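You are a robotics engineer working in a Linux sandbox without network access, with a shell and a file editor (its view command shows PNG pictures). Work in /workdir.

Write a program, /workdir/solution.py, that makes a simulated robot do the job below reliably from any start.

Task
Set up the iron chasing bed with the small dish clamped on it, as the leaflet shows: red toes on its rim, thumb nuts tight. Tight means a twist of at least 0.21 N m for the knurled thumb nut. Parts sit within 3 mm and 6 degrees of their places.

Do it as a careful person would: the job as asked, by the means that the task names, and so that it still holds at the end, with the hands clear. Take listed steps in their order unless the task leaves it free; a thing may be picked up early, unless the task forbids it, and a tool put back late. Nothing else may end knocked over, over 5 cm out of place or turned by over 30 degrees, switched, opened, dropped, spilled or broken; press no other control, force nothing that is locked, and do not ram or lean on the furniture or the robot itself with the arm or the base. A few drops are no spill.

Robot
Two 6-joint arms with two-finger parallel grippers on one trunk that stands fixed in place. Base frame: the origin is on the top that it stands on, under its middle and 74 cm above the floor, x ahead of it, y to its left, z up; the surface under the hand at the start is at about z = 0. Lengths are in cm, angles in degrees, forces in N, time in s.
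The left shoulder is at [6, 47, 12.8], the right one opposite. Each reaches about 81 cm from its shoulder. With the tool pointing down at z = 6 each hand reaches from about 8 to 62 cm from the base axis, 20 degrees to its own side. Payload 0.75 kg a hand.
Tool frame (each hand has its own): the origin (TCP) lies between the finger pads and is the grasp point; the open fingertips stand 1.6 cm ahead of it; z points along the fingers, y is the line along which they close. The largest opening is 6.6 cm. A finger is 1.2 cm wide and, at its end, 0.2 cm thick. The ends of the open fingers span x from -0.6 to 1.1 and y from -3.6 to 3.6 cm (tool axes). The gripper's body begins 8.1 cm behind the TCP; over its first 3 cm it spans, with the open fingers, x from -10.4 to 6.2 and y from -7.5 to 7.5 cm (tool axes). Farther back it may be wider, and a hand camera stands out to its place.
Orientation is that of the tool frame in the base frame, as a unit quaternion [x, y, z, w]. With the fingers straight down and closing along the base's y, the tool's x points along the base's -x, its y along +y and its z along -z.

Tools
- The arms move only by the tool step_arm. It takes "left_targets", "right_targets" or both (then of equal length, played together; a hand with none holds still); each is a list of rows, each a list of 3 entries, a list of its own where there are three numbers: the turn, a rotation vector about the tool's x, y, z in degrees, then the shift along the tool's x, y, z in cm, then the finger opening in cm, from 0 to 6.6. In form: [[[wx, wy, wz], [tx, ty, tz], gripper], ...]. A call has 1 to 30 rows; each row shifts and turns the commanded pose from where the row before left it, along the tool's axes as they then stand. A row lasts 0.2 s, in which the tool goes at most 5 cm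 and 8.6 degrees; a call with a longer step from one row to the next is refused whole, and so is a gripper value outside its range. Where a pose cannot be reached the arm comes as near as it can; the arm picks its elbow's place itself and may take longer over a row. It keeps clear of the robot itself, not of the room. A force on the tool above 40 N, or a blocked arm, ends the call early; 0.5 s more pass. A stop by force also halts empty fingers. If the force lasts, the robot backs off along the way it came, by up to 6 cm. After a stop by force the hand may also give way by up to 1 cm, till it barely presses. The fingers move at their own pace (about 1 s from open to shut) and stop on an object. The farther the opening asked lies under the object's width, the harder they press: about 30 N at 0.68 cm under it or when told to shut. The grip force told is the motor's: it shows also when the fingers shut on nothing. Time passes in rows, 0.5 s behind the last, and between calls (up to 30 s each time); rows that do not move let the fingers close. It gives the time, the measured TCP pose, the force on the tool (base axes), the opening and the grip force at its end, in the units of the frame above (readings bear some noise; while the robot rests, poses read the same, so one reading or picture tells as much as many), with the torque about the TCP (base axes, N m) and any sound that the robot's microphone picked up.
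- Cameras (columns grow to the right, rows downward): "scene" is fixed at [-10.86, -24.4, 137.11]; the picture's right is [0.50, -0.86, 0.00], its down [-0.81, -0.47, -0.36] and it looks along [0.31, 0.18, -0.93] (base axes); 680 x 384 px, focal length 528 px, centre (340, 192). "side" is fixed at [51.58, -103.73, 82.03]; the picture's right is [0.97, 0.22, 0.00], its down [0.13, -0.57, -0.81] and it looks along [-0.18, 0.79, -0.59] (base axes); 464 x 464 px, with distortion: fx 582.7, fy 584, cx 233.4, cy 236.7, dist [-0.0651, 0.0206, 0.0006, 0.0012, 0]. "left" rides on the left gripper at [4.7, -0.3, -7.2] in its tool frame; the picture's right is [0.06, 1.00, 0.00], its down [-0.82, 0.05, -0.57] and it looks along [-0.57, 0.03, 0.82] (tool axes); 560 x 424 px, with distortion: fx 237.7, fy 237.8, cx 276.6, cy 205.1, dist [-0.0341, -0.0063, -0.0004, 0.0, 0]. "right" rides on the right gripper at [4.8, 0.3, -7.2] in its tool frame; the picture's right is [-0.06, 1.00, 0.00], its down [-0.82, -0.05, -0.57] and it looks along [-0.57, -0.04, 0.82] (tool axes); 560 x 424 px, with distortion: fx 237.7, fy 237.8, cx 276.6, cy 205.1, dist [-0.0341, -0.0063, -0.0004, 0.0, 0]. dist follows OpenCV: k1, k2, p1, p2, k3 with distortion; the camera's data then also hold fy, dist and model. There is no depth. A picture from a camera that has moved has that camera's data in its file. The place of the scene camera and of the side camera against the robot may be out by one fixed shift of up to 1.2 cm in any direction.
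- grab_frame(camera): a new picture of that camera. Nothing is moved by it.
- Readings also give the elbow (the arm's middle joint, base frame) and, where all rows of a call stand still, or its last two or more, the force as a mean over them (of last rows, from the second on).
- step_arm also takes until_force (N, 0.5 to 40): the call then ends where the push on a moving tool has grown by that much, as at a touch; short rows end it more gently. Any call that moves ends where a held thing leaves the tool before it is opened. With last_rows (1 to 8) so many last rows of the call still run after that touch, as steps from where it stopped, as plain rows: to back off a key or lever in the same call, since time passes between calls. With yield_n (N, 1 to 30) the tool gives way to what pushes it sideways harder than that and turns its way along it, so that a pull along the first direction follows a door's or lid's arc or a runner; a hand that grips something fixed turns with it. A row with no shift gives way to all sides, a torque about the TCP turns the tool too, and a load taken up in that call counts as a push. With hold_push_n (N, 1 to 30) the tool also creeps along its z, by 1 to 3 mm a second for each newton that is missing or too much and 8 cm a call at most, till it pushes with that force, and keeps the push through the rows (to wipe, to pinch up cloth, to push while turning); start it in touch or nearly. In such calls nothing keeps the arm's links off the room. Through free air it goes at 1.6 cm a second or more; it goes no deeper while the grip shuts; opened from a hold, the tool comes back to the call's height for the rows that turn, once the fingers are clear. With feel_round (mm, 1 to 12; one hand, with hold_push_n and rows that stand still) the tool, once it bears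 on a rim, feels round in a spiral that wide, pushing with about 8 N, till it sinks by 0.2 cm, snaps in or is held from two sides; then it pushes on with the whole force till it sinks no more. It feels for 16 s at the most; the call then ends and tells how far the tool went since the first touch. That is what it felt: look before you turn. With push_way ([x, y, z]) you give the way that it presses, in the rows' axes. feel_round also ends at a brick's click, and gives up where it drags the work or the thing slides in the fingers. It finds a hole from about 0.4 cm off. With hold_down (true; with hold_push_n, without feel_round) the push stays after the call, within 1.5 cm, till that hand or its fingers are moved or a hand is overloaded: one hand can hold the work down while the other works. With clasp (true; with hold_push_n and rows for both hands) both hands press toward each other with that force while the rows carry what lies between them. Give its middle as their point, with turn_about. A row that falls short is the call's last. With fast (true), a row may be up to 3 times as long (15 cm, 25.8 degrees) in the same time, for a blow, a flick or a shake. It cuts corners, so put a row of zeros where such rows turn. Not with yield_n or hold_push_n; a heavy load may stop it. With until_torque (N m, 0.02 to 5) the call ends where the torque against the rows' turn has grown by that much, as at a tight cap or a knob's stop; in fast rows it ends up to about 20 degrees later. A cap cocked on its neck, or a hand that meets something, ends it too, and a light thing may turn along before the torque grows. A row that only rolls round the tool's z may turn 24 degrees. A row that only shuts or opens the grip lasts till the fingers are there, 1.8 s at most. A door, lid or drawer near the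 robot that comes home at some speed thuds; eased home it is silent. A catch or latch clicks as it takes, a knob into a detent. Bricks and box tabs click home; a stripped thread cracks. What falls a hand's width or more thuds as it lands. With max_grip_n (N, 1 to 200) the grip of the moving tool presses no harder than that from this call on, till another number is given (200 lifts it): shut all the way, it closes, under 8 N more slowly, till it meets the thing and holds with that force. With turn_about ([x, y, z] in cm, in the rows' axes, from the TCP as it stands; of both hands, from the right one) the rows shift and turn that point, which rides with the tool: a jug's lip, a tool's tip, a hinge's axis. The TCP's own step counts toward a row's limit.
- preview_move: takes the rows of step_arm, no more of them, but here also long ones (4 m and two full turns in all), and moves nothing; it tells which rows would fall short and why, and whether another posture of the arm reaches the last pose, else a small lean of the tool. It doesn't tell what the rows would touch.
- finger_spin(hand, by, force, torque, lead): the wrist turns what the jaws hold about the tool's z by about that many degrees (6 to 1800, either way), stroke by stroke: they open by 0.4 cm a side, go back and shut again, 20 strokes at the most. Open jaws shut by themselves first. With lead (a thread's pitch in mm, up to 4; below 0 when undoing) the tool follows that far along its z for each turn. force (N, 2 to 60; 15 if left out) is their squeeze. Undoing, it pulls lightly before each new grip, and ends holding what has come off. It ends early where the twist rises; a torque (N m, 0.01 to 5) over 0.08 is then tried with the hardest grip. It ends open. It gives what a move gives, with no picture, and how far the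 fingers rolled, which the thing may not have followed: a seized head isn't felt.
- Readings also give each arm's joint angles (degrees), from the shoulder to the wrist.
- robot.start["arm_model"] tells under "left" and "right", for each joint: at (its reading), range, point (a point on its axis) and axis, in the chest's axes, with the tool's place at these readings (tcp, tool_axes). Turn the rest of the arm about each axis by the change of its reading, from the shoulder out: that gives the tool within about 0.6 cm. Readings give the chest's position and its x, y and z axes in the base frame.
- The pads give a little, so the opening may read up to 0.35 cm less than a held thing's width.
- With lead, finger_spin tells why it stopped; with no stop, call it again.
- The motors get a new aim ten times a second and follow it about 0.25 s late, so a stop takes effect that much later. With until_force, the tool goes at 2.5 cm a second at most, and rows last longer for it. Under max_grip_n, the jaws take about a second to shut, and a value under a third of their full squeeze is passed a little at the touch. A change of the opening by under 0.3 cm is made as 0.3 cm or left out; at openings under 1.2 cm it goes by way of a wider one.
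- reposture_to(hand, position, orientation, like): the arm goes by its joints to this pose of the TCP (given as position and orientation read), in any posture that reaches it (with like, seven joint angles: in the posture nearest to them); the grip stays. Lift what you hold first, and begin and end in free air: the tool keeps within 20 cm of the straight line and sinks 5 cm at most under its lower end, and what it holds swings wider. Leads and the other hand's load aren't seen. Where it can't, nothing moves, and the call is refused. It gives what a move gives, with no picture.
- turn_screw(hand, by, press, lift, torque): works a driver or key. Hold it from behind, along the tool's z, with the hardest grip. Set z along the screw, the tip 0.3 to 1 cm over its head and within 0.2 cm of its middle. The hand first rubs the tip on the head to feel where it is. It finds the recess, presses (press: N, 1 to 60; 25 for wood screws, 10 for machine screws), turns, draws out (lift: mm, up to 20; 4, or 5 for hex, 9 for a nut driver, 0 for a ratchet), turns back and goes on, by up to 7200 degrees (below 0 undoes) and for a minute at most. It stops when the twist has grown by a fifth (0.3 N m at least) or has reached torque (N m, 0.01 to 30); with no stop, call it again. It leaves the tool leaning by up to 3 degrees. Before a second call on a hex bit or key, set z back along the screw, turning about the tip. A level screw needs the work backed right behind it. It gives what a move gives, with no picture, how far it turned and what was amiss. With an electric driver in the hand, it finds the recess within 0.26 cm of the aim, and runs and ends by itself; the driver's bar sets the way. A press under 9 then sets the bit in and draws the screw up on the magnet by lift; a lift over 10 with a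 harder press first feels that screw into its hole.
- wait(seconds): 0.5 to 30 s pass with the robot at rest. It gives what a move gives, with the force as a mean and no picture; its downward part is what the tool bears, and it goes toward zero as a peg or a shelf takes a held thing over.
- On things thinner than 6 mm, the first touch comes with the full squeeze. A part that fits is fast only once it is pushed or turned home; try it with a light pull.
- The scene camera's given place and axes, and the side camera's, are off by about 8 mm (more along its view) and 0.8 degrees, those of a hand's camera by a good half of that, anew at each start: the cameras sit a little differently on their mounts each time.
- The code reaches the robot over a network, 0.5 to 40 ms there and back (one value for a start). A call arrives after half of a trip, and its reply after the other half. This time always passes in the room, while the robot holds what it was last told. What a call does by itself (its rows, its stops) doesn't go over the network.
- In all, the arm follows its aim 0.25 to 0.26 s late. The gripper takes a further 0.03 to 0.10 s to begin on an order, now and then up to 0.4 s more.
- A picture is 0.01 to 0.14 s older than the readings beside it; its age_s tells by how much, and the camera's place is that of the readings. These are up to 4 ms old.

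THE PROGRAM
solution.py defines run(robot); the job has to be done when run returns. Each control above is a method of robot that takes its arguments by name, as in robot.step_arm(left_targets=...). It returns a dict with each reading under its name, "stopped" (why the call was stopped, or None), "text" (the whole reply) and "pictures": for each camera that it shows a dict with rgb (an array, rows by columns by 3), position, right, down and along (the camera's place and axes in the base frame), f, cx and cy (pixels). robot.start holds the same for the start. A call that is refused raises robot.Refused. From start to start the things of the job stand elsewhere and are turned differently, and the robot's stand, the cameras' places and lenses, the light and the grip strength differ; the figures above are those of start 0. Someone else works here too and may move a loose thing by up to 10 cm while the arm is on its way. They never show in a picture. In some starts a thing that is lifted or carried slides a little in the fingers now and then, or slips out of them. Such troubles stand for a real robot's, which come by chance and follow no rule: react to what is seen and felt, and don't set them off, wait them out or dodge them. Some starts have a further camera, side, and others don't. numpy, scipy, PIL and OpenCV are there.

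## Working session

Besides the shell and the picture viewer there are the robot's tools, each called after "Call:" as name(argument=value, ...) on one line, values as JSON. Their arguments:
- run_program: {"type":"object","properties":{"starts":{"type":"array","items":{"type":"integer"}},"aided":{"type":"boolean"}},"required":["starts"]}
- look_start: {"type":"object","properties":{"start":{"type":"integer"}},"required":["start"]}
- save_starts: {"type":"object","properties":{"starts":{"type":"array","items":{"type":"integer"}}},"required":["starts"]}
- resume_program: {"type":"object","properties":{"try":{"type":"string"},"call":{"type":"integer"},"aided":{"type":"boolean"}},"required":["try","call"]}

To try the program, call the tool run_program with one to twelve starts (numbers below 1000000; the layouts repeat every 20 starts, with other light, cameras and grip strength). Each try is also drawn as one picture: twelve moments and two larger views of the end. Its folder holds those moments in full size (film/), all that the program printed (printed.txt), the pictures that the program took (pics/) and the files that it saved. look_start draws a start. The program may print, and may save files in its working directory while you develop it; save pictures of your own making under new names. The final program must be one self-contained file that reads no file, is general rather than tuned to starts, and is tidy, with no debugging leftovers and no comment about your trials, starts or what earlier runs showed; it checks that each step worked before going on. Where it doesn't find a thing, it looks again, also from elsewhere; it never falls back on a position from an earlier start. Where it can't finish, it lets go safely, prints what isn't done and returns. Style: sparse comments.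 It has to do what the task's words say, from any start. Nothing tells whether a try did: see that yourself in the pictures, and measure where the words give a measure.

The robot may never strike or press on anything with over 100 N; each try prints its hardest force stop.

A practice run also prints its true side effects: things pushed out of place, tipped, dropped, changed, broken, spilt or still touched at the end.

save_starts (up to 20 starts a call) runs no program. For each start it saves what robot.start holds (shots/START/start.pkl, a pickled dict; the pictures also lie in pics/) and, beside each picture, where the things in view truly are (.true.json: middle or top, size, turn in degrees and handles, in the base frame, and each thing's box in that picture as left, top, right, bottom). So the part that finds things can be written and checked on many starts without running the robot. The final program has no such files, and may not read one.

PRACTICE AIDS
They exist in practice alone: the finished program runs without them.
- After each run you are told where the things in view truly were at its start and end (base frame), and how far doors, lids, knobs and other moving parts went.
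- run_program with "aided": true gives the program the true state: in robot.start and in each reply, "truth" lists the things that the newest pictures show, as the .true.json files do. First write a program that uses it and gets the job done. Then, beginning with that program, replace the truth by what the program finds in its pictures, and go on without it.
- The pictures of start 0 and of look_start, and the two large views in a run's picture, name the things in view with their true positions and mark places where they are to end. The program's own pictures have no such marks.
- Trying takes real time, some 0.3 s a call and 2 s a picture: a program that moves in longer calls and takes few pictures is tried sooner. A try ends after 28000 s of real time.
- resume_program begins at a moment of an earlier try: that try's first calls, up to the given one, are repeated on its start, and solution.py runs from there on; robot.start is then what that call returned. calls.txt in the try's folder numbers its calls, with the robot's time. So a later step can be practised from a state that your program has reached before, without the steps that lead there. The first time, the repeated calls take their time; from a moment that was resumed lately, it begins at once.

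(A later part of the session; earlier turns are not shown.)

```bash
cd /workdir; cat dev/src/g_room.py dev/src/d_arm.py
```

```text
# ---------------------------------------------------------------- free space

def hand_spheres():
    """The hand as spheres (x, y, z, radius), and the way each moves as the fingers open."""
    rows = []
    for z, back, front, thick, r in ((1.58, -0.15, 0.85, 0.2, 0.05), (1.0, -0.4, 0.95, 0.45, 0.1),
                                     (0.2, -0.6, 1.1, 0.75, 0.2), (-1.0, -0.9, 1.1, 1.1, 0.4),
                                     (-2.5, -1.3, 1.2, 1.6, 0.7), (-4.5, -1.8, 1.2, 2.4, 1.1),
                                     (-6.5, -2.0, 1.5, 2.8, 1.5)):
        rows += [(x, s * y, z, r, s / 2)
                 for x in (back, (back + front) / 2, front) for y in (r, thick) for s in (1, -1)]
    rows += [(x, y, -9.5, 2.0, 0) for x in (-2.4, 0, 2.4) for y in (-6.2, -3, 0, 3, 6.2)]
    rows += [(5.2, y, -7.9, 1.7, 0) for y in (-0.8, 0.8)] + [(0, 0, z, 4.0, 0) for z in (-14, -19)]
    rows += [(x, y, z, 2.0, 0) for x, z in ((-6.5, -10.5), (-9.2, -10.0), (-9.8, -13)) for y in (-1.2, 1.2)]
    rows = np.array(rows)
    return rows[:, :3], rows[:, 3], np.outer(rows[:, 4], Y)


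class Leaflet:
    """The room taken by the leaflet, which leans back from its foot along y."""
    radius, half_width = 99, 30

    def gap(self, p):
        x, y, z = np.moveaxis(p, -1, 0)
        return np.maximum(np.maximum(0.45 * z - 0.89 * x, abs(y) - self.half_width), z - 27)


class Room:
    """What stands on the table, and how far a hand keeps from it. The floor is raised while parts are missing."""
    points, radii, spread = hand_spheres()
    post = Lathe([(6, 0), (6, 12), (4.5, 14), (4.5, 90)], [(6, 0)])
    foot = Lathe([(11, 0), (11, 9), (9.5, 10), (9.5, 17)], [(11, 0)])

    def __init__(self, arms):
        self.fixed = [(self.post, np.eye(4))] + [(self.foot, shift(a.shoulder * [1, 1, 0])) for a in arms]
        self.bed = self.board = self.leaflet = None
        self.parts, self.floor, self.sheet = [], TALLEST, Leaflet()

    def solids(self, without=None):
        solids = self.fixed + [(p.shape, p.pose) for p in self.parts if p is not without]
        if self.bed is not None:
            solids += [(Bed.disc, self.bed)] + [(pin, self.bed @ shift(foot)) for pin, foot in Bed().pins]
        return solids + [(s, pose) for s, pose in ((BOARD, self.board), (self.sheet, self.leaflet)) if pose is not None]

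    def ground(self, points):
        """The height of what a part would come to lie on."""
        height = BED_TOP * (apart(points, spot(self.bed)) < 12.1)
        if self.board is not None:
            height = np.maximum(height, BOARD_TOP * (abs(apply(inv(self.board), points)[..., :2]) < (15, 38)).all(-1))
        for part in self.parts:
            if part.placed and part.kind.deck is not None:
                height = np.maximum(height, part.covers(points) * (part.pose[2, 3] + part.kind.deck))
        return height

    def seats_near(self, kind, point, within):
        return [seat for each, seat in seats(self.bed) if each is kind and apart(spot(seat), point) < within]

    def vacant(self, points):
        """Whether a part that is not yet known could lie at each point."""
        beyond, low = apply(inv(self.leaflet), points), points * [1, 1, 0] + Z
        vacant = (beyond[..., 0] < -0.5) | (abs(beyond[..., 1]) > 21.5 + beyond[..., 0])
        vacant &= (abs(points[..., 0] - 33) < 31) & (abs(points[..., 1]) < 54)
        for shape, pose in self.fixed:
            vacant &= shape.gap(apply(inv(pose), low)) > 0.7
        for part in self.parts:
            if not (part.placed and part.kind.deck is not None):
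                vacant &= ~part.covers(points, 0.75)
        return vacant

    def admits(self, shape, pose, without=None):
        """Whether a part could be there without cutting into another."""
        return all(length(spot(pose) - spot(part.pose)) > 1.2 * (part.shape is shape)
                   and shape.gap(apply(inv(pose) @ part.pose, part.shape.rims[:, :3])).min() > -0.35
                   for part in self.parts if part is not without)

    def gap(self, points, radii, without=None):
        gap = (points[..., 2] - radii).min(-1) - self.floor
        flat = points.reshape(-1, 3)
        for shape, pose in self.solids(without):
            near = length(flat[:, :2] - pose[:2, 3]) < shape.radius + 7
            if near.any():
                each = np.full(len(flat), 9.0)
                each[near] = shape.gap(apply(inv(pose), flat[near]))
                gap = np.minimum(gap, (each.reshape(points.shape[:-1]) - radii).min(-1))
        return gap

    def clearance(self, arm, q, tools, opening, without=None, carried=None):
        points = apply(tools, self.points + np.multiply.outer(opening, self.spread))
        gap = self.gap(points, self.radii, without)
        if carried is not None:
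            gap = np.minimum(gap, self.gap(apply(tools @ carried, without.shape.hull), 0.4, without))
        wrist = spot(tools) - arm.hand * tools[:, :3, 2]
        elbow = arm.shoulder + arm.upper * (about(Z, q[:, 0]) @ about(Y, q[:, 1]))[:, :3, 2]
        along = unit(elbow - wrist)[:, None]
        housing = points[:, -6:] - wrist[:, None]
        off_forearm = length(housing - np.maximum((housing * along).sum(-1, keepdims=True), 0) * along).min(1) - 4.8
        gap = np.minimum(gap, self.gap(wrist[:, None] + along * np.array([[6], [13], [20]]), 3.5, without))
        out = radial(q[:, 0])
        rear = arm.shoulder - out * (arm.upper * np.sin(np.radians(11.2 - q[:, 1])) + 3.5)[:, None]
        walls = np.minimum(np.minimum(59.5 - abs(rear[:, 1]) - 5 * abs(out[:, 0]), rear[:, 0] + 14),
                           59 - (abs(points[..., 1]) + self.radii).max(1))
        off_barred = length((q[:, None] - arm.barred) * [0.3, 1, 1, 0.4, 0.6, 0.3]).min(1, initial=99) / 2.5 - 2.5
        return np.min([gap, off_forearm, walls, off_barred], 0)

    def cost(self, arm, tools, opening, without=None, comfort=0.3, backs=(0,)):
        """How awkward each tool pose is, also when drawn back; infinite where it cannot be taken."""
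        q, ok = arm.solve(tools)
        tilt = angle(tools[:, :3, 2], -Z)
        ok &= tilt < 58
        strains = [tilt / 22, (26 - q[:, 2]) / 10, (35 - q[:, 4]) / 10, (q[:, 4] - 102) / 6,
                   abs(q[:, 3]) / 70, abs(q[:, 5]) / 150, (abs(q[:, 5]) - 155) / 5]
        cost = np.where(ok, (np.maximum(strains, 0) ** 2).sum(0), np.inf)
        opening = np.broadcast_to(opening, cost.shape)
        for back in backs:
            for rows in np.array_split(np.flatnonzero(cost < np.inf), len(cost) // 2000 + 1):
                drawn = tools[rows] @ shift(-back * Z)
                q, ok = arm.solve(drawn) if len(rows) else (None, rows > 0)
                gap = self.clearance(arm, q, drawn, opening[rows], without) if len(rows) else rows
                cost[rows] += np.where(ok & (gap > -0.15), 4 * np.maximum(1 - gap / comfort, 0) ** 2, np.inf)
        return cost

    def way(self, arm, goal):
        """Joint readings that take the hand to the goal, over the top of what lies between."""
        start, options = arm.tool(), []
        part, carried = arm.load or (None, None)
        end = arm.solve(goal)[0]

        def over(pose, height, slants):
            offset = (spot(pose) - arm.shoulder) * [1, 1, 0]
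            rise = max(height - pose[2, 3], 0)
            for outward in slants:
                top = shift(Z * rise + unit(offset) * np.sign(40 - length(offset)) * outward * rise) @ pose
                path, ok = arm.line(pose, top)
                if ok.all() and self.clearance(arm, path[-1:], top[None], arm.grip, part)[0] > 0:
                    return path
            return arm.solve(pose)[0][None]

        near = length(spot(start) - spot(goal)) < 6
        lifts = [(over(start, height, slants), over(goal, height, slants)[::-1])
                 for slants in ((0, 0.3, 0.7), (0.7, 0.3, 0)) for height in (0, 9, 13.5, 17, 22)[not near:]]
        bulges = np.random.default_rng(0).normal(size=(40, 6)) * [12, 15, 20, 25, 15, 25]
        for bulge in bulges * np.minimum(np.arange(40) / 20, 1)[:, None]:
            for up, down in lifts:
                share = np.linspace(0, 1, int((abs(down[0] - up[-1]) + 2 * abs(bulge)).max() / 2.5) + 3)[1:, None]
                middle = np.clip(up[-1] + share * (down[0] - up[-1]) + np.sin(np.pi * share) * bulge, *arm.LIMITS)
                path = np.vstack([arm.q, up, middle, down, end])
                tools = arm.tool(path)
                gap = self.clearance(arm, path, tools, arm.grip, part, carried)
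                from_ends = length(spot(tools)[:, None] - spot(tools[[0, -1]]))
                needed = np.minimum(1.6, (np.minimum(gap[[0, -1]], 0.5) - 0.15 + 0.15 * from_ends).min(1))
                options.append(((needed - gap).max(), len(options), path))
                if options[-1][0] <= 0.006 * len(options):
                    return path
        short, _, path = min(options)
        if short > 1.3:
            raise Trouble(f"no free way for the {arm.side} arm")
        return path

    def viewpoints(self, arm, target, distances):
        """Tool poses whose camera has the target just above the fingertips, with their costs."""
        turns = grid(np.arange(-150, 151, 30), np.arange(-36, 37, 12), np.arange(-24, 25, 12))
        leans = about(Z, heading(target - arm.shoulder)) @ about(Y, turns[:, 1]) @ about(X, turns[:, 2])
        backs = shift(-spot(arm.mount) - np.outer(distances, unit(np.array([-0.34, 0, 0.94]))))
        tools = pairs(shift(target) @ leans @ about(Z, turns[:, 0]) @ DOWN, backs)
        cost = self.cost(arm, tools, WIDE, comfort=2.5)
        return tools[cost < 12], cost[cost < 12]


# ---------------------------------------------------------------- arms

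class Arm:
    """One arm. Joints: azimuth, upper arm from the vertical, elbow, forearm roll, wrist pitch, tool roll."""
    LIMITS = np.array([[-120, -60, 12, -130, 14, -168], [120, 78, 155, 130, 122, 168]])
    # Spread of the joint offsets, the base's shift and tilt, and the tool's shift and tilt.
    SPREAD = np.array([2.5] * 6 + [1.0] * 3 + [0.7] * 2 + [0.12] * 3 + [0.4] * 2)

    def __init__(self, robot, side):
        self.robot, self.side = robot, side
        model = robot.start["arm_model"][side]
        points = np.array(model["point"] + [model["tcp"]]) + robot.start["chest position"]
        self.shoulder = points[1]
        self.upper, self.fore, self.hand = length(np.diff(points[[1, 3, 5, 7]], axis=0))
        self.errors = np.zeros(len(self.SPREAD))
        self.read(robot.start)
        self.told_mount = self.mount = inv(self.reading) @ camera_of(robot.start["pictures"][side])
        self.grip, self.load = WIDE, None
        self.barred = np.zeros((0, 6))
        # Per joint, the middle and half width of the band of aims in which friction holds it still.
        self.band = np.array([[0, -0.9, -0.4, 0, -0.1, 0], [0.22, 0.8, 0.55, 0.25, 0.22, 0.22]]).T
        self.doubt = np.tile(np.diag([0.1, 0.03]), (6, 1, 1))
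        self.reset_aim()

    def read(self, reply):
        self.reply = reply
        self.reading = shift(reply[self.side + "_position"])
        self.reading[:3, :3] = Rotation.from_quat(reply[self.side + "_orientation"]).as_matrix()
        self.q = self.joints(self.reading)[0]
        self.opening = reply[self.side + "_opening"]

    def forward(self, q):
        q = np.moveaxis(q, -1, 0)
        elbow = shift(self.shoulder) @ about(Z, q[0]) @ about(Y, q[1]) @ shift(Z * self.upper)
        wrist = elbow @ about(Y, q[2]) @ shift(Z * self.fore)
        return wrist @ about(Z, q[3]) @ about(Y, q[4]) @ about(Z, q[5]) @ shift(Z * self.hand)

    def joints(self, pose):
        w = spot(pose) - self.hand * pose[..., :3, 2] - self.shoulder
        cosine = ((w * w).sum(-1) - self.upper ** 2 - self.fore ** 2) / (2 * self.upper * self.fore)
        elbow = np.arccos(np.clip(cosine, -1, 1))
        upper = angle(w, Z) - np.degrees(np.arctan2(self.fore * np.sin(elbow), self.upper + self.fore * np.cos(elbow)))
        m = about(Y, -upper - np.degrees(elbow)) @ about(Z, -heading(w)) @ pose
        q = np.stack([heading(w), upper, np.degrees(elbow), heading(m[..., :3, 2]), angle(m[..., :3, 2], Z),
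                      heading(m[..., 2, :3] * [-1, 1, 1])], -1)
        return q, cosine < 1

    def ends(self, errors):
        level = np.zeros_like(errors[..., :1])
        base = frame(np.concatenate([errors[..., 9:11], level], -1), errors[..., 6:9])
        tip = frame(np.concatenate([errors[..., 14:16], level], -1), errors[..., 11:14])
        return shift(self.shoulder) @ base @ shift(-self.shoulder), tip

    def tool(self, q=None, errors=None):
        """Where the tool truly is at these joint readings."""
        errors = self.errors if errors is None else errors
        base, tip = self.ends(errors)
        return base @ self.forward((self.q if q is None else q) + errors[..., :6]) @ tip

    def solve(self, pose):
        """The joint readings that truly bring the tool to this pose, and whether the arm can take them."""
        base, tip = self.ends(self.errors)
        q, ok = self.joints(inv(base) @ pose @ inv(tip))
        q = q - self.errors[:6]
        return q, ok & ((q > self.LIMITS[0]) & (q < self.LIMITS[1])).all(-1)

    def look(self):
        picture = self.robot.grab_frame(camera=self.side)["pictures"][self.side]
        self.view = View(self, picture, self.opening)
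        return self.view

    def send(self, aims, **options):
        rows = []
        for aim in aims:
            step = inv(self.aim) @ aim
            n = int(max(length(spot(step)) / 4.8, length(turn_of(step)) / 8.3)) + 1
            part = frame(turn_of(step) / n)
            for i in range(n):
                offset = spot(step) / n @ np.linalg.matrix_power(part, i)[:3, :3]
                rows.append([turn_of(part).tolist(), offset.tolist(), self.grip])
            self.aim = aim
        for i in range(0, len(rows), 30):
            self.read(self.robot.step_arm(**{self.side + "_targets": rows[i:i + 30]}, **options))
            stopped = self.reply["stopped"]
            if stopped or "out of reach" in self.reply["text"]:
                self.reset_aim()
                raise Trouble(f"the {self.side} arm was held up: {stopped}") if stopped else self.bar(self.q)

    def bar(self, q):
        self.barred = np.vstack([self.barred, q])
        return Cramped(f"the {self.side} arm would run into the robot")

    def vet(self, path):
        """Asks the robot whether it can run through these joint readings."""
        path = path[np.linspace(0, len(path) - 1, 30).round().astype(int)]
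        poses = np.vstack([self.aim[None], self.forward(path)])
        rows = [[turn_of(step).tolist(), spot(step).tolist(), self.grip] for step in inv(poses[:-1]) @ poses[1:]]
        short = re.search(r"\(row (\d+)", self.robot.preview_move(**{self.side + "_targets": rows})["text"])
        if short:
            raise self.bar(path[int(short[1]) - 1])

    def reset_aim(self):
        """A stop changes the robot's commanded pose; this sets it to a known one that holds the arm still."""
        aim = self.forward(self.q + self.band[:, 0])
        pose = dict(position=spot(aim).tolist(), orientation=Rotation.from_matrix(aim[:3, :3]).as_quat().tolist())
        try:
            self.read(self.robot.reposture_to(hand=self.side, like=self.reply[self.side + "_joint angles"], **pose))
            self.aim, self.adrift = aim, bool(self.reply["stopped"])
        except self.robot.Refused:
            self.aim, self.adrift = self.reading, True

    def follow(self, path, speed=3.5, free=True):
        """Runs through joint readings, leading each joint by its friction, and then eases off."""
        path = np.vstack([self.q, path])
        poses = self.forward(path)
        steps = inv(poses[:-1]) @ poses[1:]
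        clock = np.r_[0, np.cumsum(np.maximum(length(spot(steps)) / speed, length(turn_of(steps)) / 6.5) + 1e-6)]
        n = int(clock[-1] + (2.6 if clock[-1] > 0.5 else 1))
        pace = np.minimum(np.minimum(np.arange(n), np.arange(n)[::-1]) + 1, 2.5)
        start, at, way, aims = self.q, self.q, np.zeros(6), []
        for tick in np.cumsum(pace) / pace.sum() * clock[-1]:
            q = np.array([np.interp(tick, clock, joint) for joint in path.T])
            moves = abs(q - at) > [0.02, 0.02, 0.03, 0.05, 0.05, 0.12]
            at, way = np.where(moves, q, at), np.where(moves, np.sign(q - at), way)
            aims.append(at + self.band[:, 0] + way * self.band[:, 1])
        self.send(self.forward(np.array(aims + aims[-1:] * 2 + [at + self.band[:, 0]])))
        self.doubt += np.diag([4e-4, 1e-4]) + np.diag([2e-5, 4e-6]) * min(abs(at - start)[:3].sum(), 60) ** 2
        for j in np.flatnonzero(way * free):
            stuck = (self.q[j] - start[j]) / (at[j] - start[j] + 1e-9) < 0.3 and abs(at[j] - start[j]) < 0.5
            surprise = np.clip(at[j] - self.q[j] + 0.15 * stuck * way[j] * self.band[j, 1], -1.2, 1.2)
            h = np.array([1, way[j]])
            gain = self.doubt[j] @ h / (h @ self.doubt[j] @ h + 0.04 ** 2)
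            self.band[j] += gain * surprise
            self.band[j, 1] = np.clip(self.band[j, 1], 0.05, 2.5)
            self.doubt[j] -= np.outer(gain, h @ self.doubt[j])

    def line(self, start, end):
        """Joint readings along a straight way of the tool."""
        step = inv(start) @ end
        n = int(max(length(spot(step)) / 0.8, length(turn_of(step)) / 3)) + 1
        share = np.linspace(0, 1, n + 1)[1:, None]
        return self.solve(start @ frame(share * turn_of(step), share * spot(step)))

    def slide(self, pose, speed=1.0, free=True):
        path, ok = self.line(self.tool(), pose)
        if not ok[-1]:
            raise Trouble(f"the {self.side} arm cannot reach that far")
        self.follow(path, speed, free)

    def settle(self, pose, within=0.1, height=0.15, tries=8):
        """Corrects the tool's place, finely by the wrist alone, and gives the sideways error that is left."""
        for _ in range(tries):
            now = self.tool()
            error = spot(pose) - spot(now)
            if abs(error[2]) > height or length(error) > 0.35 or length(turn_of(inv(now) @ pose)) > 1.2:
                self.slide(pose)
            elif length(error[:2]) > within:
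                slope = (spot(self.tool(self.q + np.eye(6)[3:5] * 0.01)) - spot(now)).T[:2] / 0.01
                change = np.linalg.solve(slope.T @ slope + 1e-3 * np.eye(2), slope.T @ error[:2])
                self.follow([self.q + np.r_[0, 0, 0, change, 0]])
            else:
                break
        return apart(spot(self.tool()), spot(pose))

    def set_grip(self, opening, **options):
        rows = 2 + int(abs(opening - self.opening) / 1.5)
        self.grip = float(np.clip(opening, 0, WIDE))
        self.send([self.aim] * rows, **options)

    def roll(self, by, step=24, rest=0, **options):
        """Turns the tool about its axis and tells whether it was stopped."""
        n = int(abs(by) / step) + 1
        rows = [[[0, 0, by / n], [0, 0, 0], self.grip]] * n + [[[0, 0, 0], [0, 0, 0], self.grip]] * rest
        self.read(self.robot.step_arm(**{self.side + "_targets": rows}, **options))
        self.aim = self.aim @ about(Z, by)
        stopped = bool(self.reply["stopped"])
        if stopped:
            self.reset_aim()
        return stopped

    def back_off(self, way, distance):
        """Moves as much of the distance as the arm can reach."""
        for share in (1, 0.6, 0.35):
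            pose = shift(way * distance * share) @ self.tool()
            if self.solve(pose)[1]:
                return self.slide(pose, 1.0, free=False)
```

```bash
cd /workdir; cat dev/src/j_scout.py dev/src/h_find.py
```

```text
# ---------------------------------------------------------------- looking round

class Scout:
    """Moves the arms about, calibrates them and keeps track of what lies where."""

    def __init__(self, robot):
        self.left, self.right = self.arms = [Arm(robot, "left"), Arm(robot, "right")]
        self.room, self.busy = Room(self.arms), self.left

    def go(self, arm, goal, beyond=None):
        """Takes a free way to the goal, provided that the arm can then go straight on to the pose beyond."""
        if arm.adrift:
            arm.reset_aim()
        onward = np.zeros((0, 6)) if beyond is None else arm.line(goal, beyond)[0]
        for attempts_left in (4, 3, 2, 1, 0):
            path = self.room.way(arm, goal)
            try:
                arm.vet(np.vstack([path, onward]))
                return arm.follow(path, 2.5 if arm.load else 3.5)
            except Cramped:
                if not attempts_left:
                    raise
                if abs(arm.barred[-1] - arm.q).max() < 10:
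                    self.stand_off(arm)

    def stand_off(self, arm):
        """Takes the hand a little way out of a corner, to where it has most room."""
        room, (part, _) = self.room, arm.load or (None, None)
        tools = shift(2.5 * radial(np.arange(0, 360, 30)) + 1.5 * Z) @ arm.tool()
        gaps = room.gap(apply(tools, room.points + arm.grip * room.spread), room.radii, part)
        for i in np.argsort(-gaps):
            path, ok = arm.line(arm.tool(), tools[i])
            if ok.all() and gaps[i] > 0:
                with suppress(Cramped):
                    arm.vet(path)
                    return arm.follow(path, 1.0)

    def travel(self, arm, goal, beyond=None):
        self.park(self.left if arm is self.right else self.right)
        self.busy = arm
        self.go(arm, goal, beyond)

    def park(self, arm):
        rest = shift(arm.shoulder * [1, 0.88, 0] + [31, 0, 24]) @ DOWN
        if length(spot(arm.tool()) - spot(rest)) > 8:
            self.go(arm, rest)

    def arm_near(self, point):
        return self.left if point[1] > -3 else self.right

    def look_from(self, arm, tools):
        """A list with the picture from the first of these tool poses that the arm gets to."""
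        arm.grip = WIDE
        for tool in tools[:3]:
            try:
                self.travel(arm, tool)
                return [arm.look()]
            except Trouble as trouble:
                print(trouble)
        return []

    def close_views(self, arm, target, distance, count=2):
        """Pictures of the target from different sides."""
        tools, cost = self.room.viewpoints(arm, target, [distance, distance + 3])
        rays, views = spot(tools @ arm.mount) - target, []
        cost = 0.5 * cost + (angle(rays, Z) / 30) ** 2 + length(rays) / 6
        for _ in range(count * (len(tools) > 0)):
            views += self.look_from(arm, tools[np.argsort(cost + abs(arm.solve(tools)[0] - arm.q).max(1) / 60)])
            cost += (np.maximum(42 - angle(rays, spot(arm.tool() @ arm.mount) - target), 0) / 10) ** 2
        return views

    def calibration_views(self, arm, count):
        """Pictures of the bed from the postures that tell most about the arm's errors."""
        tools, cost = self.room.viewpoints(arm, spot(self.room.bed), (19, 24, 31))
        keep = (spot(tools)[:, 2] > 14) & (angle(spot(tools @ arm.mount) - spot(self.room.bed), Z) < 42)
        tools, cost = tools[keep], cost[keep]
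        q = arm.solve(tools)[0]
        moved = inv(tools)[:, None] @ arm.tool(q[:, None], arm.errors + np.diag(arm.SPREAD) * 0.01)
        slopes = np.concatenate([spot(moved) / 0.05, turn_of(moved) / 0.12], -1) / 0.01
        gains, known, chosen = slopes @ np.swapaxes(slopes, 1, 2), np.eye(len(arm.SPREAD)), []
        for _ in range(min(count, len(tools))):
            chosen.append(np.argmax(np.linalg.slogdet(known + gains)[1] - 0.12 * cost))
            known = known + gains[chosen[-1]]
            cost[chosen[-1]] += 99
        views = []
        while chosen:
            nearest = min(chosen, key=lambda i: abs(q[i] - arm.q).max())
            chosen.remove(nearest)
            views += self.look_from(arm, tools[[nearest]])
        if len(views) < 4:
            raise Trouble(f"the {arm.side} camera cannot get round the bed")
        return views

    def get_bearings(self):
        """Finds the bed and calibrates both arms on it; gives the pictures taken."""
        room, taken = self.room, []
        for target in np.array([[32, 6, 2], [28, -8, 2], [30, 22, 2], [44, 6, 2], [20, 6, 2]], float):
            found = [find_bed(view, target, 22) for view in self.close_views(self.left, target, 33, 1)]
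            if found and found[0][1] > 0.22:
                break
        else:
            raise Trouble("the bed was not found")
        room.bed = shift(found[0][0])
        room.leaflet = shift(spot(room.bed) * [1, 1, 0] + 13 * X)
        for arm, count in ((self.left, 10), (self.right, 9)):
            for attempt in range(3):
                views = self.calibration_views(arm, count + 2 * attempt)
                jaws = fit_mount(arm, views)
                for view in views:
                    view.update()
                bed, share = calibrate(arm, views, room.bed, arm is self.right)
                if jaws > 0.6 and share > 0.4:
                    break
                if share < 0.3:
                    arm.errors = 0 * arm.errors
            if share < 0.3:
                raise Trouble(f"the {arm.side} arm could not be calibrated")
            room.bed, room.leaflet = bed, shift(spot(bed) * [1, 1, 0] + 15 * X)
            taken += views
        room.bed = square_up(self.left, self.right, room.bed)
        for view in taken:
            view.update()
        return taken

    def survey(self, views, middle, radius):
        """Adds pictures until every spot within the radius at which a part could lie has been seen well twice."""
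        points = grid(np.arange(5, 60, 2.0), np.arange(-48, 53, 2.0), [1.5])
        reach = np.min([apart(points, arm.shoulder) for arm in self.arms], 0)
        points = points[(reach < 64) & (apart(points, middle) < radius) & self.room.vacant(points)]
        points[:, 2] += self.room.ground(points)
        need = np.maximum(np.full(len(points), 1.7) - sum(view.cover(points) for view in views), 0)
        near = np.exp(-(length(points[:, None] - points) / 6) ** 2)
        for arm in sorted(self.arms, key=lambda a: a is not self.busy):
            mine = np.array([self.arm_near(p) is arm for p in points], bool)
            while (urgency := near @ need * mine * (need > 0.5)).max(initial=0) > 3:
                target = urgency.argmax()
                tools, cost = self.room.viewpoints(arm, points[target], (22, 28))
                tools, cost = tools[cost.argsort()[:300]], np.sort(cost)[:300]
                cameras = tools @ arm.mount
                for view in views:
                    cost += np.maximum(12 - length(spot(cameras) - spot(view.pose)), 0)
                gain = np.minimum(arm.view.cover(points, cameras), need).sum(1) / (1 + cost / 15)
                for view in self.look_from(arm, tools[np.argsort(-gain)]):
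                    views.append(view)
                    need -= view.cover(points)
                need = np.maximum(need - 0.6 * (near[target] > 0.7), 0)

    def find_surroundings(self, views):
        room = self.room
        chart, middle = Chart(views, room, 0.7), spot(room.bed) * [1, 1, 0]
        board, contrast = chart.border(BOARD.rims[BOARD.rims[:, 2] > 0], shift(middle), (8, 14, 7))
        if contrast > 0.04:
            room.board = board
        leaflet, contrast = chart.border(line(-21 * Y, 21 * Y, -X), shift(middle + 22 * X), (9, 17, 9))
        if contrast > 0.1:
            room.leaflet, room.sheet.half_width = leaflet, 21.6

    def check_bed(self):
        """Looks whether the bed has been moved, and if so takes over its new place."""
        room = self.room
        placed = [part for part in room.parts if part.placed]
        views = self.close_views(self.arm_near(spot(room.bed)), spot(room.bed), 25)
        bed, share = locate_bed(views, room.bed, placed) if views else (None, 0)
        if share > 0.3:
            step = inv(room.bed) @ bed
            step = frame(turn_of(step) * Z, spot(step) * [1, 1, 0])
            if length(spot(step)) > 0.2 or length(turn_of(step)) > 1.2:
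                for part in placed:
                    part.pose = room.bed @ step @ inv(room.bed) @ part.pose
                room.bed = room.bed @ step

    def missing(self, kind):
        return KINDS[kind] - sum(part.kind is kind for part in self.room.parts)

    def examine(self, arm, kind, point):
        """Looks closely for a part whose mark is near the point; gives its pose or None."""
        views = self.close_views(arm, point, 15 + 1.5 * kind.shape.radius * (kind.shape.radius > 4))
        if len(views) > 1:
            others = [(p.shape, p.pose) for p in self.room.parts if p.placed and p.kind is not kind]
            pose, share = lie_of(kind, views, self.room, point, others)
            if share > kind.sure:
                return pose

    def take_stock(self, middle=Z, radius=200, views=()):
        """Finds the loose parts afresh, all over the table or around a point."""
        room, views = self.room, list(views)
        room.parts = [p for p in room.parts if p.placed or apart(spot(p.pose), middle) > radius - 6]
        room.floor = TALLEST
        self.survey(views, middle, radius)
        if room.board is None:
            self.find_surroundings(views)
        chart = Chart(views, room, 1.3)
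        for kind in filter(self.missing, KINDS):
            allowed = room.vacant(chart.points) & (apart(chart.points, middle) < radius + 5)
            found, peaks = [], list(islice(chart.peaks(kind, allowed), self.missing(kind) + 4))
            for peak in peaks + [spot(seat) for seat in room.seats_near(kind, middle, 3)]:
                seen = best_views(views, peak, 4)
                if seen:
                    pose, share = lie_of(kind, seen, room, peak)
                    found.append((share * (1 if len(seen) > 1 else 0.6), pose))
            for share, pose in sorted(found, key=lambda f: -f[0]):
                if self.missing(kind) and share > kind.sure - 0.12 and room.admits(kind.shape, pose):
                    if share < kind.sure + 0.1:
                        pose = self.examine(self.arm_near(spot(pose)), kind, apply(pose, kind.mark[None])[0])
                    if pose is not None and room.admits(kind.shape, pose):
                        room.parts.append(Part(kind, pose))
        room.floor = 0

    def search(self, middle):
        """Looks for whatever is missing, first around the point and then everywhere."""
        for radius in (17, 200):
            if any(self.missing(kind) for kind in KINDS):
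                self.take_stock(middle, radius)


# ---------------------------------------------------------------- finding things

class Chart:
    """The table from above, blended from views, in log colours against the bed's grey."""
    CELL = 0.2

    def __init__(self, views, room, lift):
        self.points = grid(np.arange(-4, 72, self.CELL), np.arange(-58, 58, self.CELL), [0.0]).reshape(380, 580, 3)
        self.points[..., 2] = cv2.GaussianBlur(room.ground(self.points), (0, 0), 6) + lift
        colour, weight = np.zeros(self.points.shape), np.full(self.points.shape[:2], 1e-6)
        for view in views:
            w = cv2.resize(view.cover(self.points[1::4, 1::4].reshape(-1, 3)).reshape(95, 145), (580, 380)) ** 3
            colour += w[..., None] * view.colour(self.points)
            weight += w
        self.colour, self.seen = np.float32(colour / weight[..., None]), weight > 0.003

    def at(self, image, points):
        cell = np.clip(np.round((points - self.points[0, 0])[..., :2] / self.CELL), 0, (379, 579)).astype(int)
        return image[cell[..., 0], cell[..., 1]]

    def border(self, edges, guess, spans):
        """The pose near the guess at which wood lies outside the edges and something paler inside."""
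        wood = np.where(self.seen, self.colour @ REDDER, np.nan)
        for margin, share in ((0.9, 1.0), (0.4, 0.15)):
            steps = grid(*[np.linspace(-s * share, s * share, n) for s, n in zip(spans, (25, 31, 13))])
            poses = guess @ frame(np.outer(steps[:, 2], Z), steps * [1, 1, 0])
            outside, inside = (self.at(wood, apply(poses, edges[:, :3] + s * edges[:, 6:9])) for s in (margin, -margin))
            score = np.nan_to_num(np.clip(outside - inside, -0.1, 0.2)).mean(1)
            guess = poses[score.argmax()]
        return guess, score.max()

    def blobs(self, cue, inner, outer):
        """How far the colour at the inner radius stands out, on nearly all sides, from that at the outer one."""
        n = int(max(inner, outer) / self.CELL) + 4
        cells = grid(*[np.arange(-n, n + 1) * self.CELL] * 2).reshape(2 * n + 1, 2 * n + 1, 2)
        steps = []
        for side in range(8):
            sector = np.round(heading(cells) / 45) % 8 == side
            first, second = ((abs(length(cells) - r) < 0.45) & sector for r in (inner, outer))
            step = cv2.filter2D(self.colour, -1, np.float32(first / first.sum() - second / second.sum()))
            steps.append(step @ cue if cue.any() else length(step) / 0.1)
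        return np.sort(steps, 0)[1:4].mean(0) * cv2.erode(np.uint8(self.seen), np.ones((9, 9)))

    def peaks(self, kind, allowed):
        """The likeliest places of a kind of part, best first."""
        score = np.max([self.blobs(*cue) for cue in kind.cues], 0) * allowed
        while score.max() > 1:
            peak = self.points.reshape(-1, 3)[score.argmax()]
            yield peak
            score[apart(self.points, peak) < max(0.7 * kind.shape.radius, 1.6)] = 0


def refit(shape, views, pose, reaches, sigma, others=None):
    def poses_of(x):
        return cameras @ (pose @ nudge(x))[:, None]

    cameras = inv(np.array([view.pose for view in views]))
    x, share = fit(shape, views, poses_of, np.zeros(6), np.repeat(sigma, 3), reaches, others)
    return pose @ nudge(x), share


def locate_bed(views, old, placed):
    """The pose of the bed, which may have been moved from its old one with what is on it, and the fit's share."""
    starts = [old] + [shift(find_bed(view, spot(old), 13)[0] - spot(old)) @ old for view in views]
    discs = [refit(Bed(False), views, start, (14, 9, 5, 3, 2), (1, 0.2)) for start in starts]
    options = []
    for start in max(discs, key=lambda f: f[1])[0] @ about(Z, np.arange(-57, 60, 3.0)):
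        parts = [(part.shape, start @ inv(old) @ part.pose) for part in placed]
        bed, share = refit(Bed(), views, start, (4, 3, 2, 2), (1, 2), parts)
        carried = [refit(shape, views, bed @ inv(start) @ pose, (2,), (0.02, 0.2))[1] for shape, pose in parts]
        options.append((share + 0.1 * sum(carried) - 0.015 * length(turn_of(inv(old) @ bed)) ** 0.5, bed, share))
    return max(options, key=lambda option: option[0])[1:]


def best_views(views, point, count):
    """Up to count views that show the point well, from different sides."""
    around = point + np.vstack([2 * radial(np.arange(0, 360, 60)), 2 * Z])
    worth = np.array([view.cover(around).min() * 30 / length(spot(view.pose) - point) for view in views])
    rays, chosen = np.array([spot(view.pose) - point for view in views]), []
    while len(chosen) < count and worth.max(initial=0) > 0.1:
        chosen.append(views[worth.argmax()])
        worth = worth * np.minimum(angle(rays, rays[worth.argmax()]) / 25, 1)
    return chosen


def lie_of(kind, views, room, point, others=None):
    """Tries every way in which the part could lie with its mark near the point; gives the best pose and its share."""
    offsets = grid(*[np.linspace(-1.5, 1.5, 11)] * 2, [0.0])
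    tries = []
    for lie in kind.lies:
        middles = (point - lie[:3, :3] @ kind.mark) * [1, 1, 0] + offsets
        hull = middles[:, None] + apply(lie, kind.shape.hull)
        middles[:, 2] = (room.ground(hull) - hull[..., 2]).max(1)
        found, total = sum(view.sweep(kind.shape, lie, middles) for view in views)
        tries.append(((found / (total + 3)).max(), shift(middles[(found / (total + 3)).argmax()]) @ lie))
    starts = [pose for _, pose in sorted(tries, key=lambda t: -t[0])[:8]]
    for seat in room.seats_near(kind, point, 3.5):
        starts += [shift(height * Z) @ seat for height in np.arange(0, kind.entry + 0.3, 0.4)]
    scale = np.mean([30 / length(spot(view.pose) - point) for view in views])
    fits = [refit(kind.shape, views, pose, (3 * scale, 2 * scale, 2, 2), (0.4, 10), others) for pose in starts]
    return max(fits, key=lambda f: f[1])


def in_hand(view, part, held):
    """The held part's pose in the tool frame, which may have slid or swung between the pads, and its share."""
    sigma = np.array([0.3, 0.06, 0.3, 8 if part.kind is DISH else 2, 10, 2])
    fits = []
    for slides, swings in (([0, -0.4, 0.4], [0, -14, 14]), ([0, -0.9, 0.9], [0, -22, 22, -40, 40])):
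        starts = grid(slides, [0], slides, [0, -6, 6] if part.kind is DISH else [0], swings, [0])
        fits += [fit(part.shape, [view], lambda x: (inv(view.arm.mount) @ nudge(x) @ held)[:, None], start, sigma / 2,
                     (6, 4, 2, 2), mean=start * 0.8) for start in starts]
        x, share = max(fits, key=lambda f: f[1] - 0.015 * length(f[0] / sigma))
        if share > 0.32:
            break
    return nudge(x) @ held, share
```

```bash
cd /workdir; head -n 75 runs/024_start322/log.txt | cut -c1-200; echo ......; tail -n 95 runs/024_start339/log.txt | cut -c1-200
```

```text
  38 fit_mount 0.91
  38 calibrate left 0.56 [ 0.2  -0.27 -0.44 -1.43 -3.36  3.15] [31.99  2.46  2.8 ]
  68 fit_mount 0.92
  68 calibrate right 0.61 [-0.13  0.44  0.1  -0.96 -0.79  1.24] [31.99  2.46  2.8 ]
  102 take_stock missing [] cpu 21
== 0 call 102 cpu 21
  110 lie_of stake [ 42.89 -36.78   1.59] sh 0.62 T[-0.1  -0.01  0.09] tilt 23/22
  110 choose stake right cost 2.0 final True open 6.0 tilt 13->10 from [ 42.89 -36.78   1.59] to [31.77  2.34  3.6 ] q [63. 49. 56.  0. 65.  2.]
  114 refit sh 0.46 d [ 0.04 -0.02 -0.03]
  118 pick held 4.31 F 32.7
   # 120 stopped in row 8 (right hand): the held thing left the tool; the commanded pose is now the measured one
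the right arm was held up: stopped in row 8 (right hand): the held thing left the tool; the commanded pose is now the measured one
  136 take_stock missing [] cpu 26
  142 lie_of stake [ 43.72 -32.35   1.87] sh 0.67 T[-0.01  0.03  0.07] tilt 1/0
  142 choose stake right cost 0.8 final True open 6.0 tilt 0->0 from [ 43.72 -32.35   1.87] to [31.77  2.34  3.6 ] q [63. 59. 39.  1. 83.  2.]
  146 refit sh 0.58 d [ 0.01 -0.   -0.  ]
  152 pick held 4.27 F 32.9
  155 in_hand sh 0.61 d [0.07 0.   0.07] [ 0.1 -0.2  0. ] op 4.27 T[-0.05 -0.04 -0.01] tilt 1/1
  155 refit sh 0.61 d [ 0.    0.04 -0.02]
  156 slide miss [-0.02  0.09 -0.09] z 6.22
  158 settle miss [0.05 0.   0.05]
  159 slide miss [0.46 0.19 0.71] z 5.82
  160 slide miss [0.06 0.02 0.05] z 6.37
  161 in_hand sh 0.68 d [-0.   -0.    0.01] [ 0.1 -0.1  0. ] op 4.27 T[ 0.04 -0.03  0.03] tilt 1/1
  161 refit sh 0.61 d [-0.    0.01 -0.04]
  162 slide miss [0.34 0.06 0.07] z 6.17
  164 settle miss [-0.03 -0.02  0.01]
  165 slide miss [ 0.05 -0.01  0.34] z 4.80
  166 in_hand sh 0.68 d [-0.    0.01 -0.01] [-0.3 -0.7  0. ] op 4.27 T[-0.07  0.01 -0.03] tilt 1/0
  166 refit sh 0.59 d [-0.02  0.02 -0.01]
  169 refit sh 0.59 d [-0.02  0.02 -0.03]
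  169 misplacement 1 off [0.07 0.01 0.08] turn 1.2 sh 0.63 seat-T[-0.1  0.  -0. ] tilt 0/0
== 1 call 169 cpu 28
  175 lie_of ring [ 40.   -18.24   1.93] sh 0.64 T[-0.07  0.    0.13] tilt 1/0
  175 choose ring right cost 1.4 final True open 3.8 tilt 0->0 from [ 40.   -18.24   1.93] to [31.77  2.34  4.5 ] q [59. 58. 38.  1. 85. -2.]
  179 refit sh 0.56 d [ 0.01 -0.01 -0.09]
  183 pick held 2.08 F 33.2
  186 in_hand sh 0.57 d [ 0.01 -0.06  0.05] [ 0.2 -0.1 -0.3] op 2.08 T[-0.03 -0.06 -0.09] tilt 1/0
  186 refit sh 0.56 d [ 0.01 -0.01  0.03]
  187 slide miss [0.15 0.14 0.37] z 7.50
  190 settle miss [-0.03  0.01 -0.12]
  191 slide miss [ 0.1  -0.    0.17] z 5.97
  192 in_hand sh 0.59 d [ 0.01 -0.01 -0.01] [-0.2 -0.1 -0.1] op 2.08 T[ 0.02 -0.03 -0.03] tilt 0/1
  192 refit sh 0.54 d [ 0.02 -0.01 -0.01]
  195 refit sh 0.61 d [ 0.   -0.03  0.04]
  195 misplacement 1 off [ 0.03  0.08 -0.15] turn 1.5 sh 0.64 seat-T[-0.1  0.  -0. ] tilt 0/0
== 2 call 195 cpu 30
  203 lie_of pillar [15.29 11.64  1.92] sh 0.66 T[ 0.02 -0.07  0.12] tilt 1/0
  203 choose pillar left cost 0.2 final True open 3.6 tilt 6->6 from [15.29 11.64  1.92] to [40.17  2.26  4.6 ] q [-53.  56.  44.   4.  80. -27.]
  207 refit sh 0.61 d [-0.03 -0.03 -0.11]
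  212 pick held 1.88 F 33.4
  215 in_hand sh 0.55 d [ 0.06 -0.    0.  ] [-0.1  0.4 -0. ] op 1.88 T[ 0.02 -0.07 -0.04] tilt 1/1
  215 refit sh 0.53 d [ 0.06 -0.04  0.01]
  216 slide miss [-0.06 -0.15 -0.26] z 11.68
  220 settle miss [ 0.   -0.02 -0.13]
  221 slide miss [-0.06  0.03 -0.11] z 10.63
  222 slide miss [ 0.05 -0.05 -0.09] z 9.45
  223 slide miss [ 0.03 -0.04  0.08] z 8.42
  224 slide miss [ 0.02 -0.   -0.11] z 7.03
  225 slide miss [ 0.03 -0.06  0.29] z 5.88
  226 in_hand sh 0.47 d [ 0.01 -0.   -0.01] [-0.2 -0.7 -0. ] op 1.88 T[-0.02 -0.01 -0.  ] tilt 1/0
  226 refit sh 0.53 d [-0.02 -0.04 -0.03]
  229 refit sh 0.51 d [ 0.04 -0.05 -0.02]
  229 misplacement 1 off [ 0.08 -0.12 -0.01] turn 0.8 sh 0.49 seat-T[-0.1  0.1  0. ] tilt 0/0
== 3 call 229 cpu 33
  237 lie_of pillar [13.26 -1.57  1.01] sh 0.66 T[0.02 0.01 0.11] tilt 91/90
  237 choose pillar right cost 24.0 final False open 3.6 tilt 1->0 from [13.26 -1.57  1.01] to [13.5 -4.5  1. ] q [79. 36. 86.  1. 59. 62.]
  241 refit sh 0.60 d [ 0.05 -0.01 -0.13]
  246 pick held 1.78 F 33.6
  249 in_hand sh 0.67 d [ 0.05  0.   -0.02] [ 0.  -1.2  0.3] op 1.78 T[-0.04  0.01  0.02] tilt 89/90
  250 settle miss [-0.15  0.1   0.09]
  259 lie_of pillar [13.53 -4.53  1.02] sh 0.60 T[0.03 0.04 0.12] tilt 91/90
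  259 choose pillar right cost 23.7 final False open 3.6 tilt 1->0 from [13.53 -4.53  1.02] to [13.5 -4.5  1. ] q [79. 36. 86.  1. 59. 62.]
  263 refit sh 0.58 d [ 0.04  0.   -0.12]
  268 pick held 1.78 F 32.8
......
  513 refit sh 0.39 d [ 0.    0.01 -0.  ]
  513 refit sh 0.39 d [-0.01 -0.04  0.01]
  513 refit sh 0.50 d [-0.01 -0.03  0.01]
  513 refit sh 0.40 d [0.   0.01 0.  ]
  513 refit sh 0.39 d [-0.01 -0.05  0.  ]
  513 refit sh 0.50 d [-0.01 -0.03  0.01]
  513 refit sh 0.39 d [-0.    0.01 -0.01]
  513 refit sh 0.39 d [-0.   -0.04  0.01]
  513 refit sh 0.49 d [-0.   -0.03  0.01]
  513 refit sh 0.38 d [-0.    0.02 -0.01]
  513 refit sh 0.37 d [-0.01 -0.05  0.  ]
  513 refit sh 0.48 d [-0.   -0.03  0.01]
  513 refit sh 0.38 d [ 0.    0.01 -0.  ]
  513 refit sh 0.39 d [-0.01 -0.05  0.01]
  513 refit sh 0.50 d [-0.01 -0.03  0.01]
  513 refit sh 0.38 d [-0.01  0.01 -0.01]
  513 refit sh 0.39 d [-0.   -0.04  0.01]
  513 refit sh 0.50 d [-0.   -0.03  0.02]
  513 refit sh 0.38 d [ 0.03 -0.02  0.02]
  513 refit sh 0.43 d [-0.02 -0.05  0.  ]
  513 refit sh 0.51 d [-0.02 -0.02  0.01]
  513 refit sh 0.42 d [ 0.04 -0.02  0.03]
  513 refit sh 0.42 d [-0.02 -0.06 -0.  ]
  513 refit sh 0.50 d [-0.02 -0.01  0.  ]
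  513 refit sh 0.42 d [-0.03  0.03 -0.02]
  513 refit sh 0.36 d [ 0.   -0.03  0.01]
  513 refit sh 0.46 d [ 0.01 -0.03  0.02]
  513 refit sh 0.56 d [-0.01 -0.01 -0.  ]
  513 refit sh 0.42 d [-0.   -0.05  0.01]
  513 refit sh 0.53 d [-0.   -0.02  0.02]
  513 refit sh 0.43 d [-0.02  0.03 -0.02]
  513 refit sh 0.36 d [ 0.   -0.04  0.01]
  513 refit sh 0.46 d [ 0.   -0.03  0.02]
  513 refit sh 0.43 d [-0.01  0.02 -0.01]
  513 refit sh 0.38 d [-0.   -0.04  0.01]
  513 refit sh 0.48 d [ 0.   -0.03  0.02]
  513 refit sh 0.36 d [-0. -0. -0.]
  513 refit sh 0.41 d [-0.01 -0.04  0.01]
  513 refit sh 0.51 d [-0.   -0.02  0.01]
  513 refit sh 0.35 d [-0.02  0.02 -0.01]
  513 refit sh 0.37 d [ 0.   -0.04  0.01]
  513 refit sh 0.49 d [ 0.   -0.03  0.02]
  513 refit sh 0.34 d [0.   0.01 0.  ]
  513 refit sh 0.39 d [-0.01 -0.04  0.  ]
  513 refit sh 0.50 d [-0.01 -0.03  0.01]
  513 refit sh 0.35 d [ 0.    0.01 -0.  ]
  513 refit sh 0.39 d [-0.01 -0.05  0.  ]
  513 refit sh 0.49 d [-0.01 -0.03  0.01]
  513 refit sh 0.34 d [0. 0. 0.]
  513 refit sh 0.40 d [-0.01 -0.04  0.  ]
  513 refit sh 0.51 d [-0.01 -0.03  0.01]
  513 refit sh 0.35 d [0. 0. 0.]
  513 refit sh 0.40 d [-0.01 -0.05  0.  ]
  513 refit sh 0.51 d [-0.01 -0.02  0.01]
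  513 refit sh 0.34 d [0. 0. 0.]
  513 refit sh 0.40 d [-0.01 -0.05  0.01]
  513 refit sh 0.50 d [-0.01 -0.02  0.01]
  513 refit sh 0.35 d [0.   0.01 0.  ]
  513 refit sh 0.40 d [-0.01 -0.05  0.01]
  513 refit sh 0.50 d [-0.01 -0.03  0.01]
  513 refit sh 0.36 d [ 0.    0.01 -0.  ]
  513 refit sh 0.39 d [-0.01 -0.05  0.  ]
  513 refit sh 0.49 d [-0.01 -0.03  0.01]
  513 refit sh 0.36 d [0.   0.01 0.  ]
  513 refit sh 0.40 d [-0.01 -0.05  0.01]
  513 refit sh 0.50 d [-0.01 -0.03  0.01]
  513 refit sh 0.36 d [0.01 0.   0.  ]
  513 refit sh 0.40 d [-0.01 -0.05  0.  ]
  513 refit sh 0.50 d [-0.01 -0.02  0.01]
  513 refit sh 0.36 d [-0.01  0.01 -0.01]
  513 refit sh 0.38 d [-0.   -0.04  0.01]
  513 refit sh 0.49 d [-0.   -0.03  0.01]
  513 refit sh 0.36 d [0.01 0.   0.  ]
  513 refit sh 0.40 d [-0.01 -0.05  0.  ]
  513 refit sh 0.50 d [-0.01 -0.02  0.01]
  513 refit sh 0.36 d [-0.    0.01 -0.  ]
  513 refit sh 0.39 d [-0.01 -0.05  0.01]
  513 refit sh 0.49 d [-0.   -0.03  0.01]
  513 refit sh 0.37 d [-0.    0.01 -0.  ]
  513 refit sh 0.39 d [-0.01 -0.05  0.01]
  513 refit sh 0.51 d [-0.01 -0.03  0.01]
  513 refit sh 0.37 d [-0.    0.01 -0.  ]
  513 refit sh 0.39 d [-0.01 -0.04  0.  ]
  513 refit sh 0.49 d [-0.01 -0.03  0.01]
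  513 refit sh 0.37 d [0.   0.01 0.  ]
  513 refit sh 0.39 d [-0.01 -0.05  0.01]
  513 refit sh 0.49 d [-0.01 -0.03  0.01]
  513 check_bed [30.67  2.15  2.8 ] [ 0.    0.   -0.35]
  528 take_stock missing [] cpu 125
  536 lie_of pillar [40.36  1.9   3.91] sh 0.48 T[-0.01  0.01  0.21] tilt 89/90
  536 choose pillar left cost 19.2 final False open 3.6 tilt 44->45 from [40.36  1.9   3.91] to [28.5 22.5  2.8] q [-43.  47.  75.  -6. 103. -17.]
  540 refit sh 0.51 d [-0.   -0.14 -0.06]
the pillar was not gripped
NOT FINISHED a pillar could not be put in place
== end call 548 cpu 136
```

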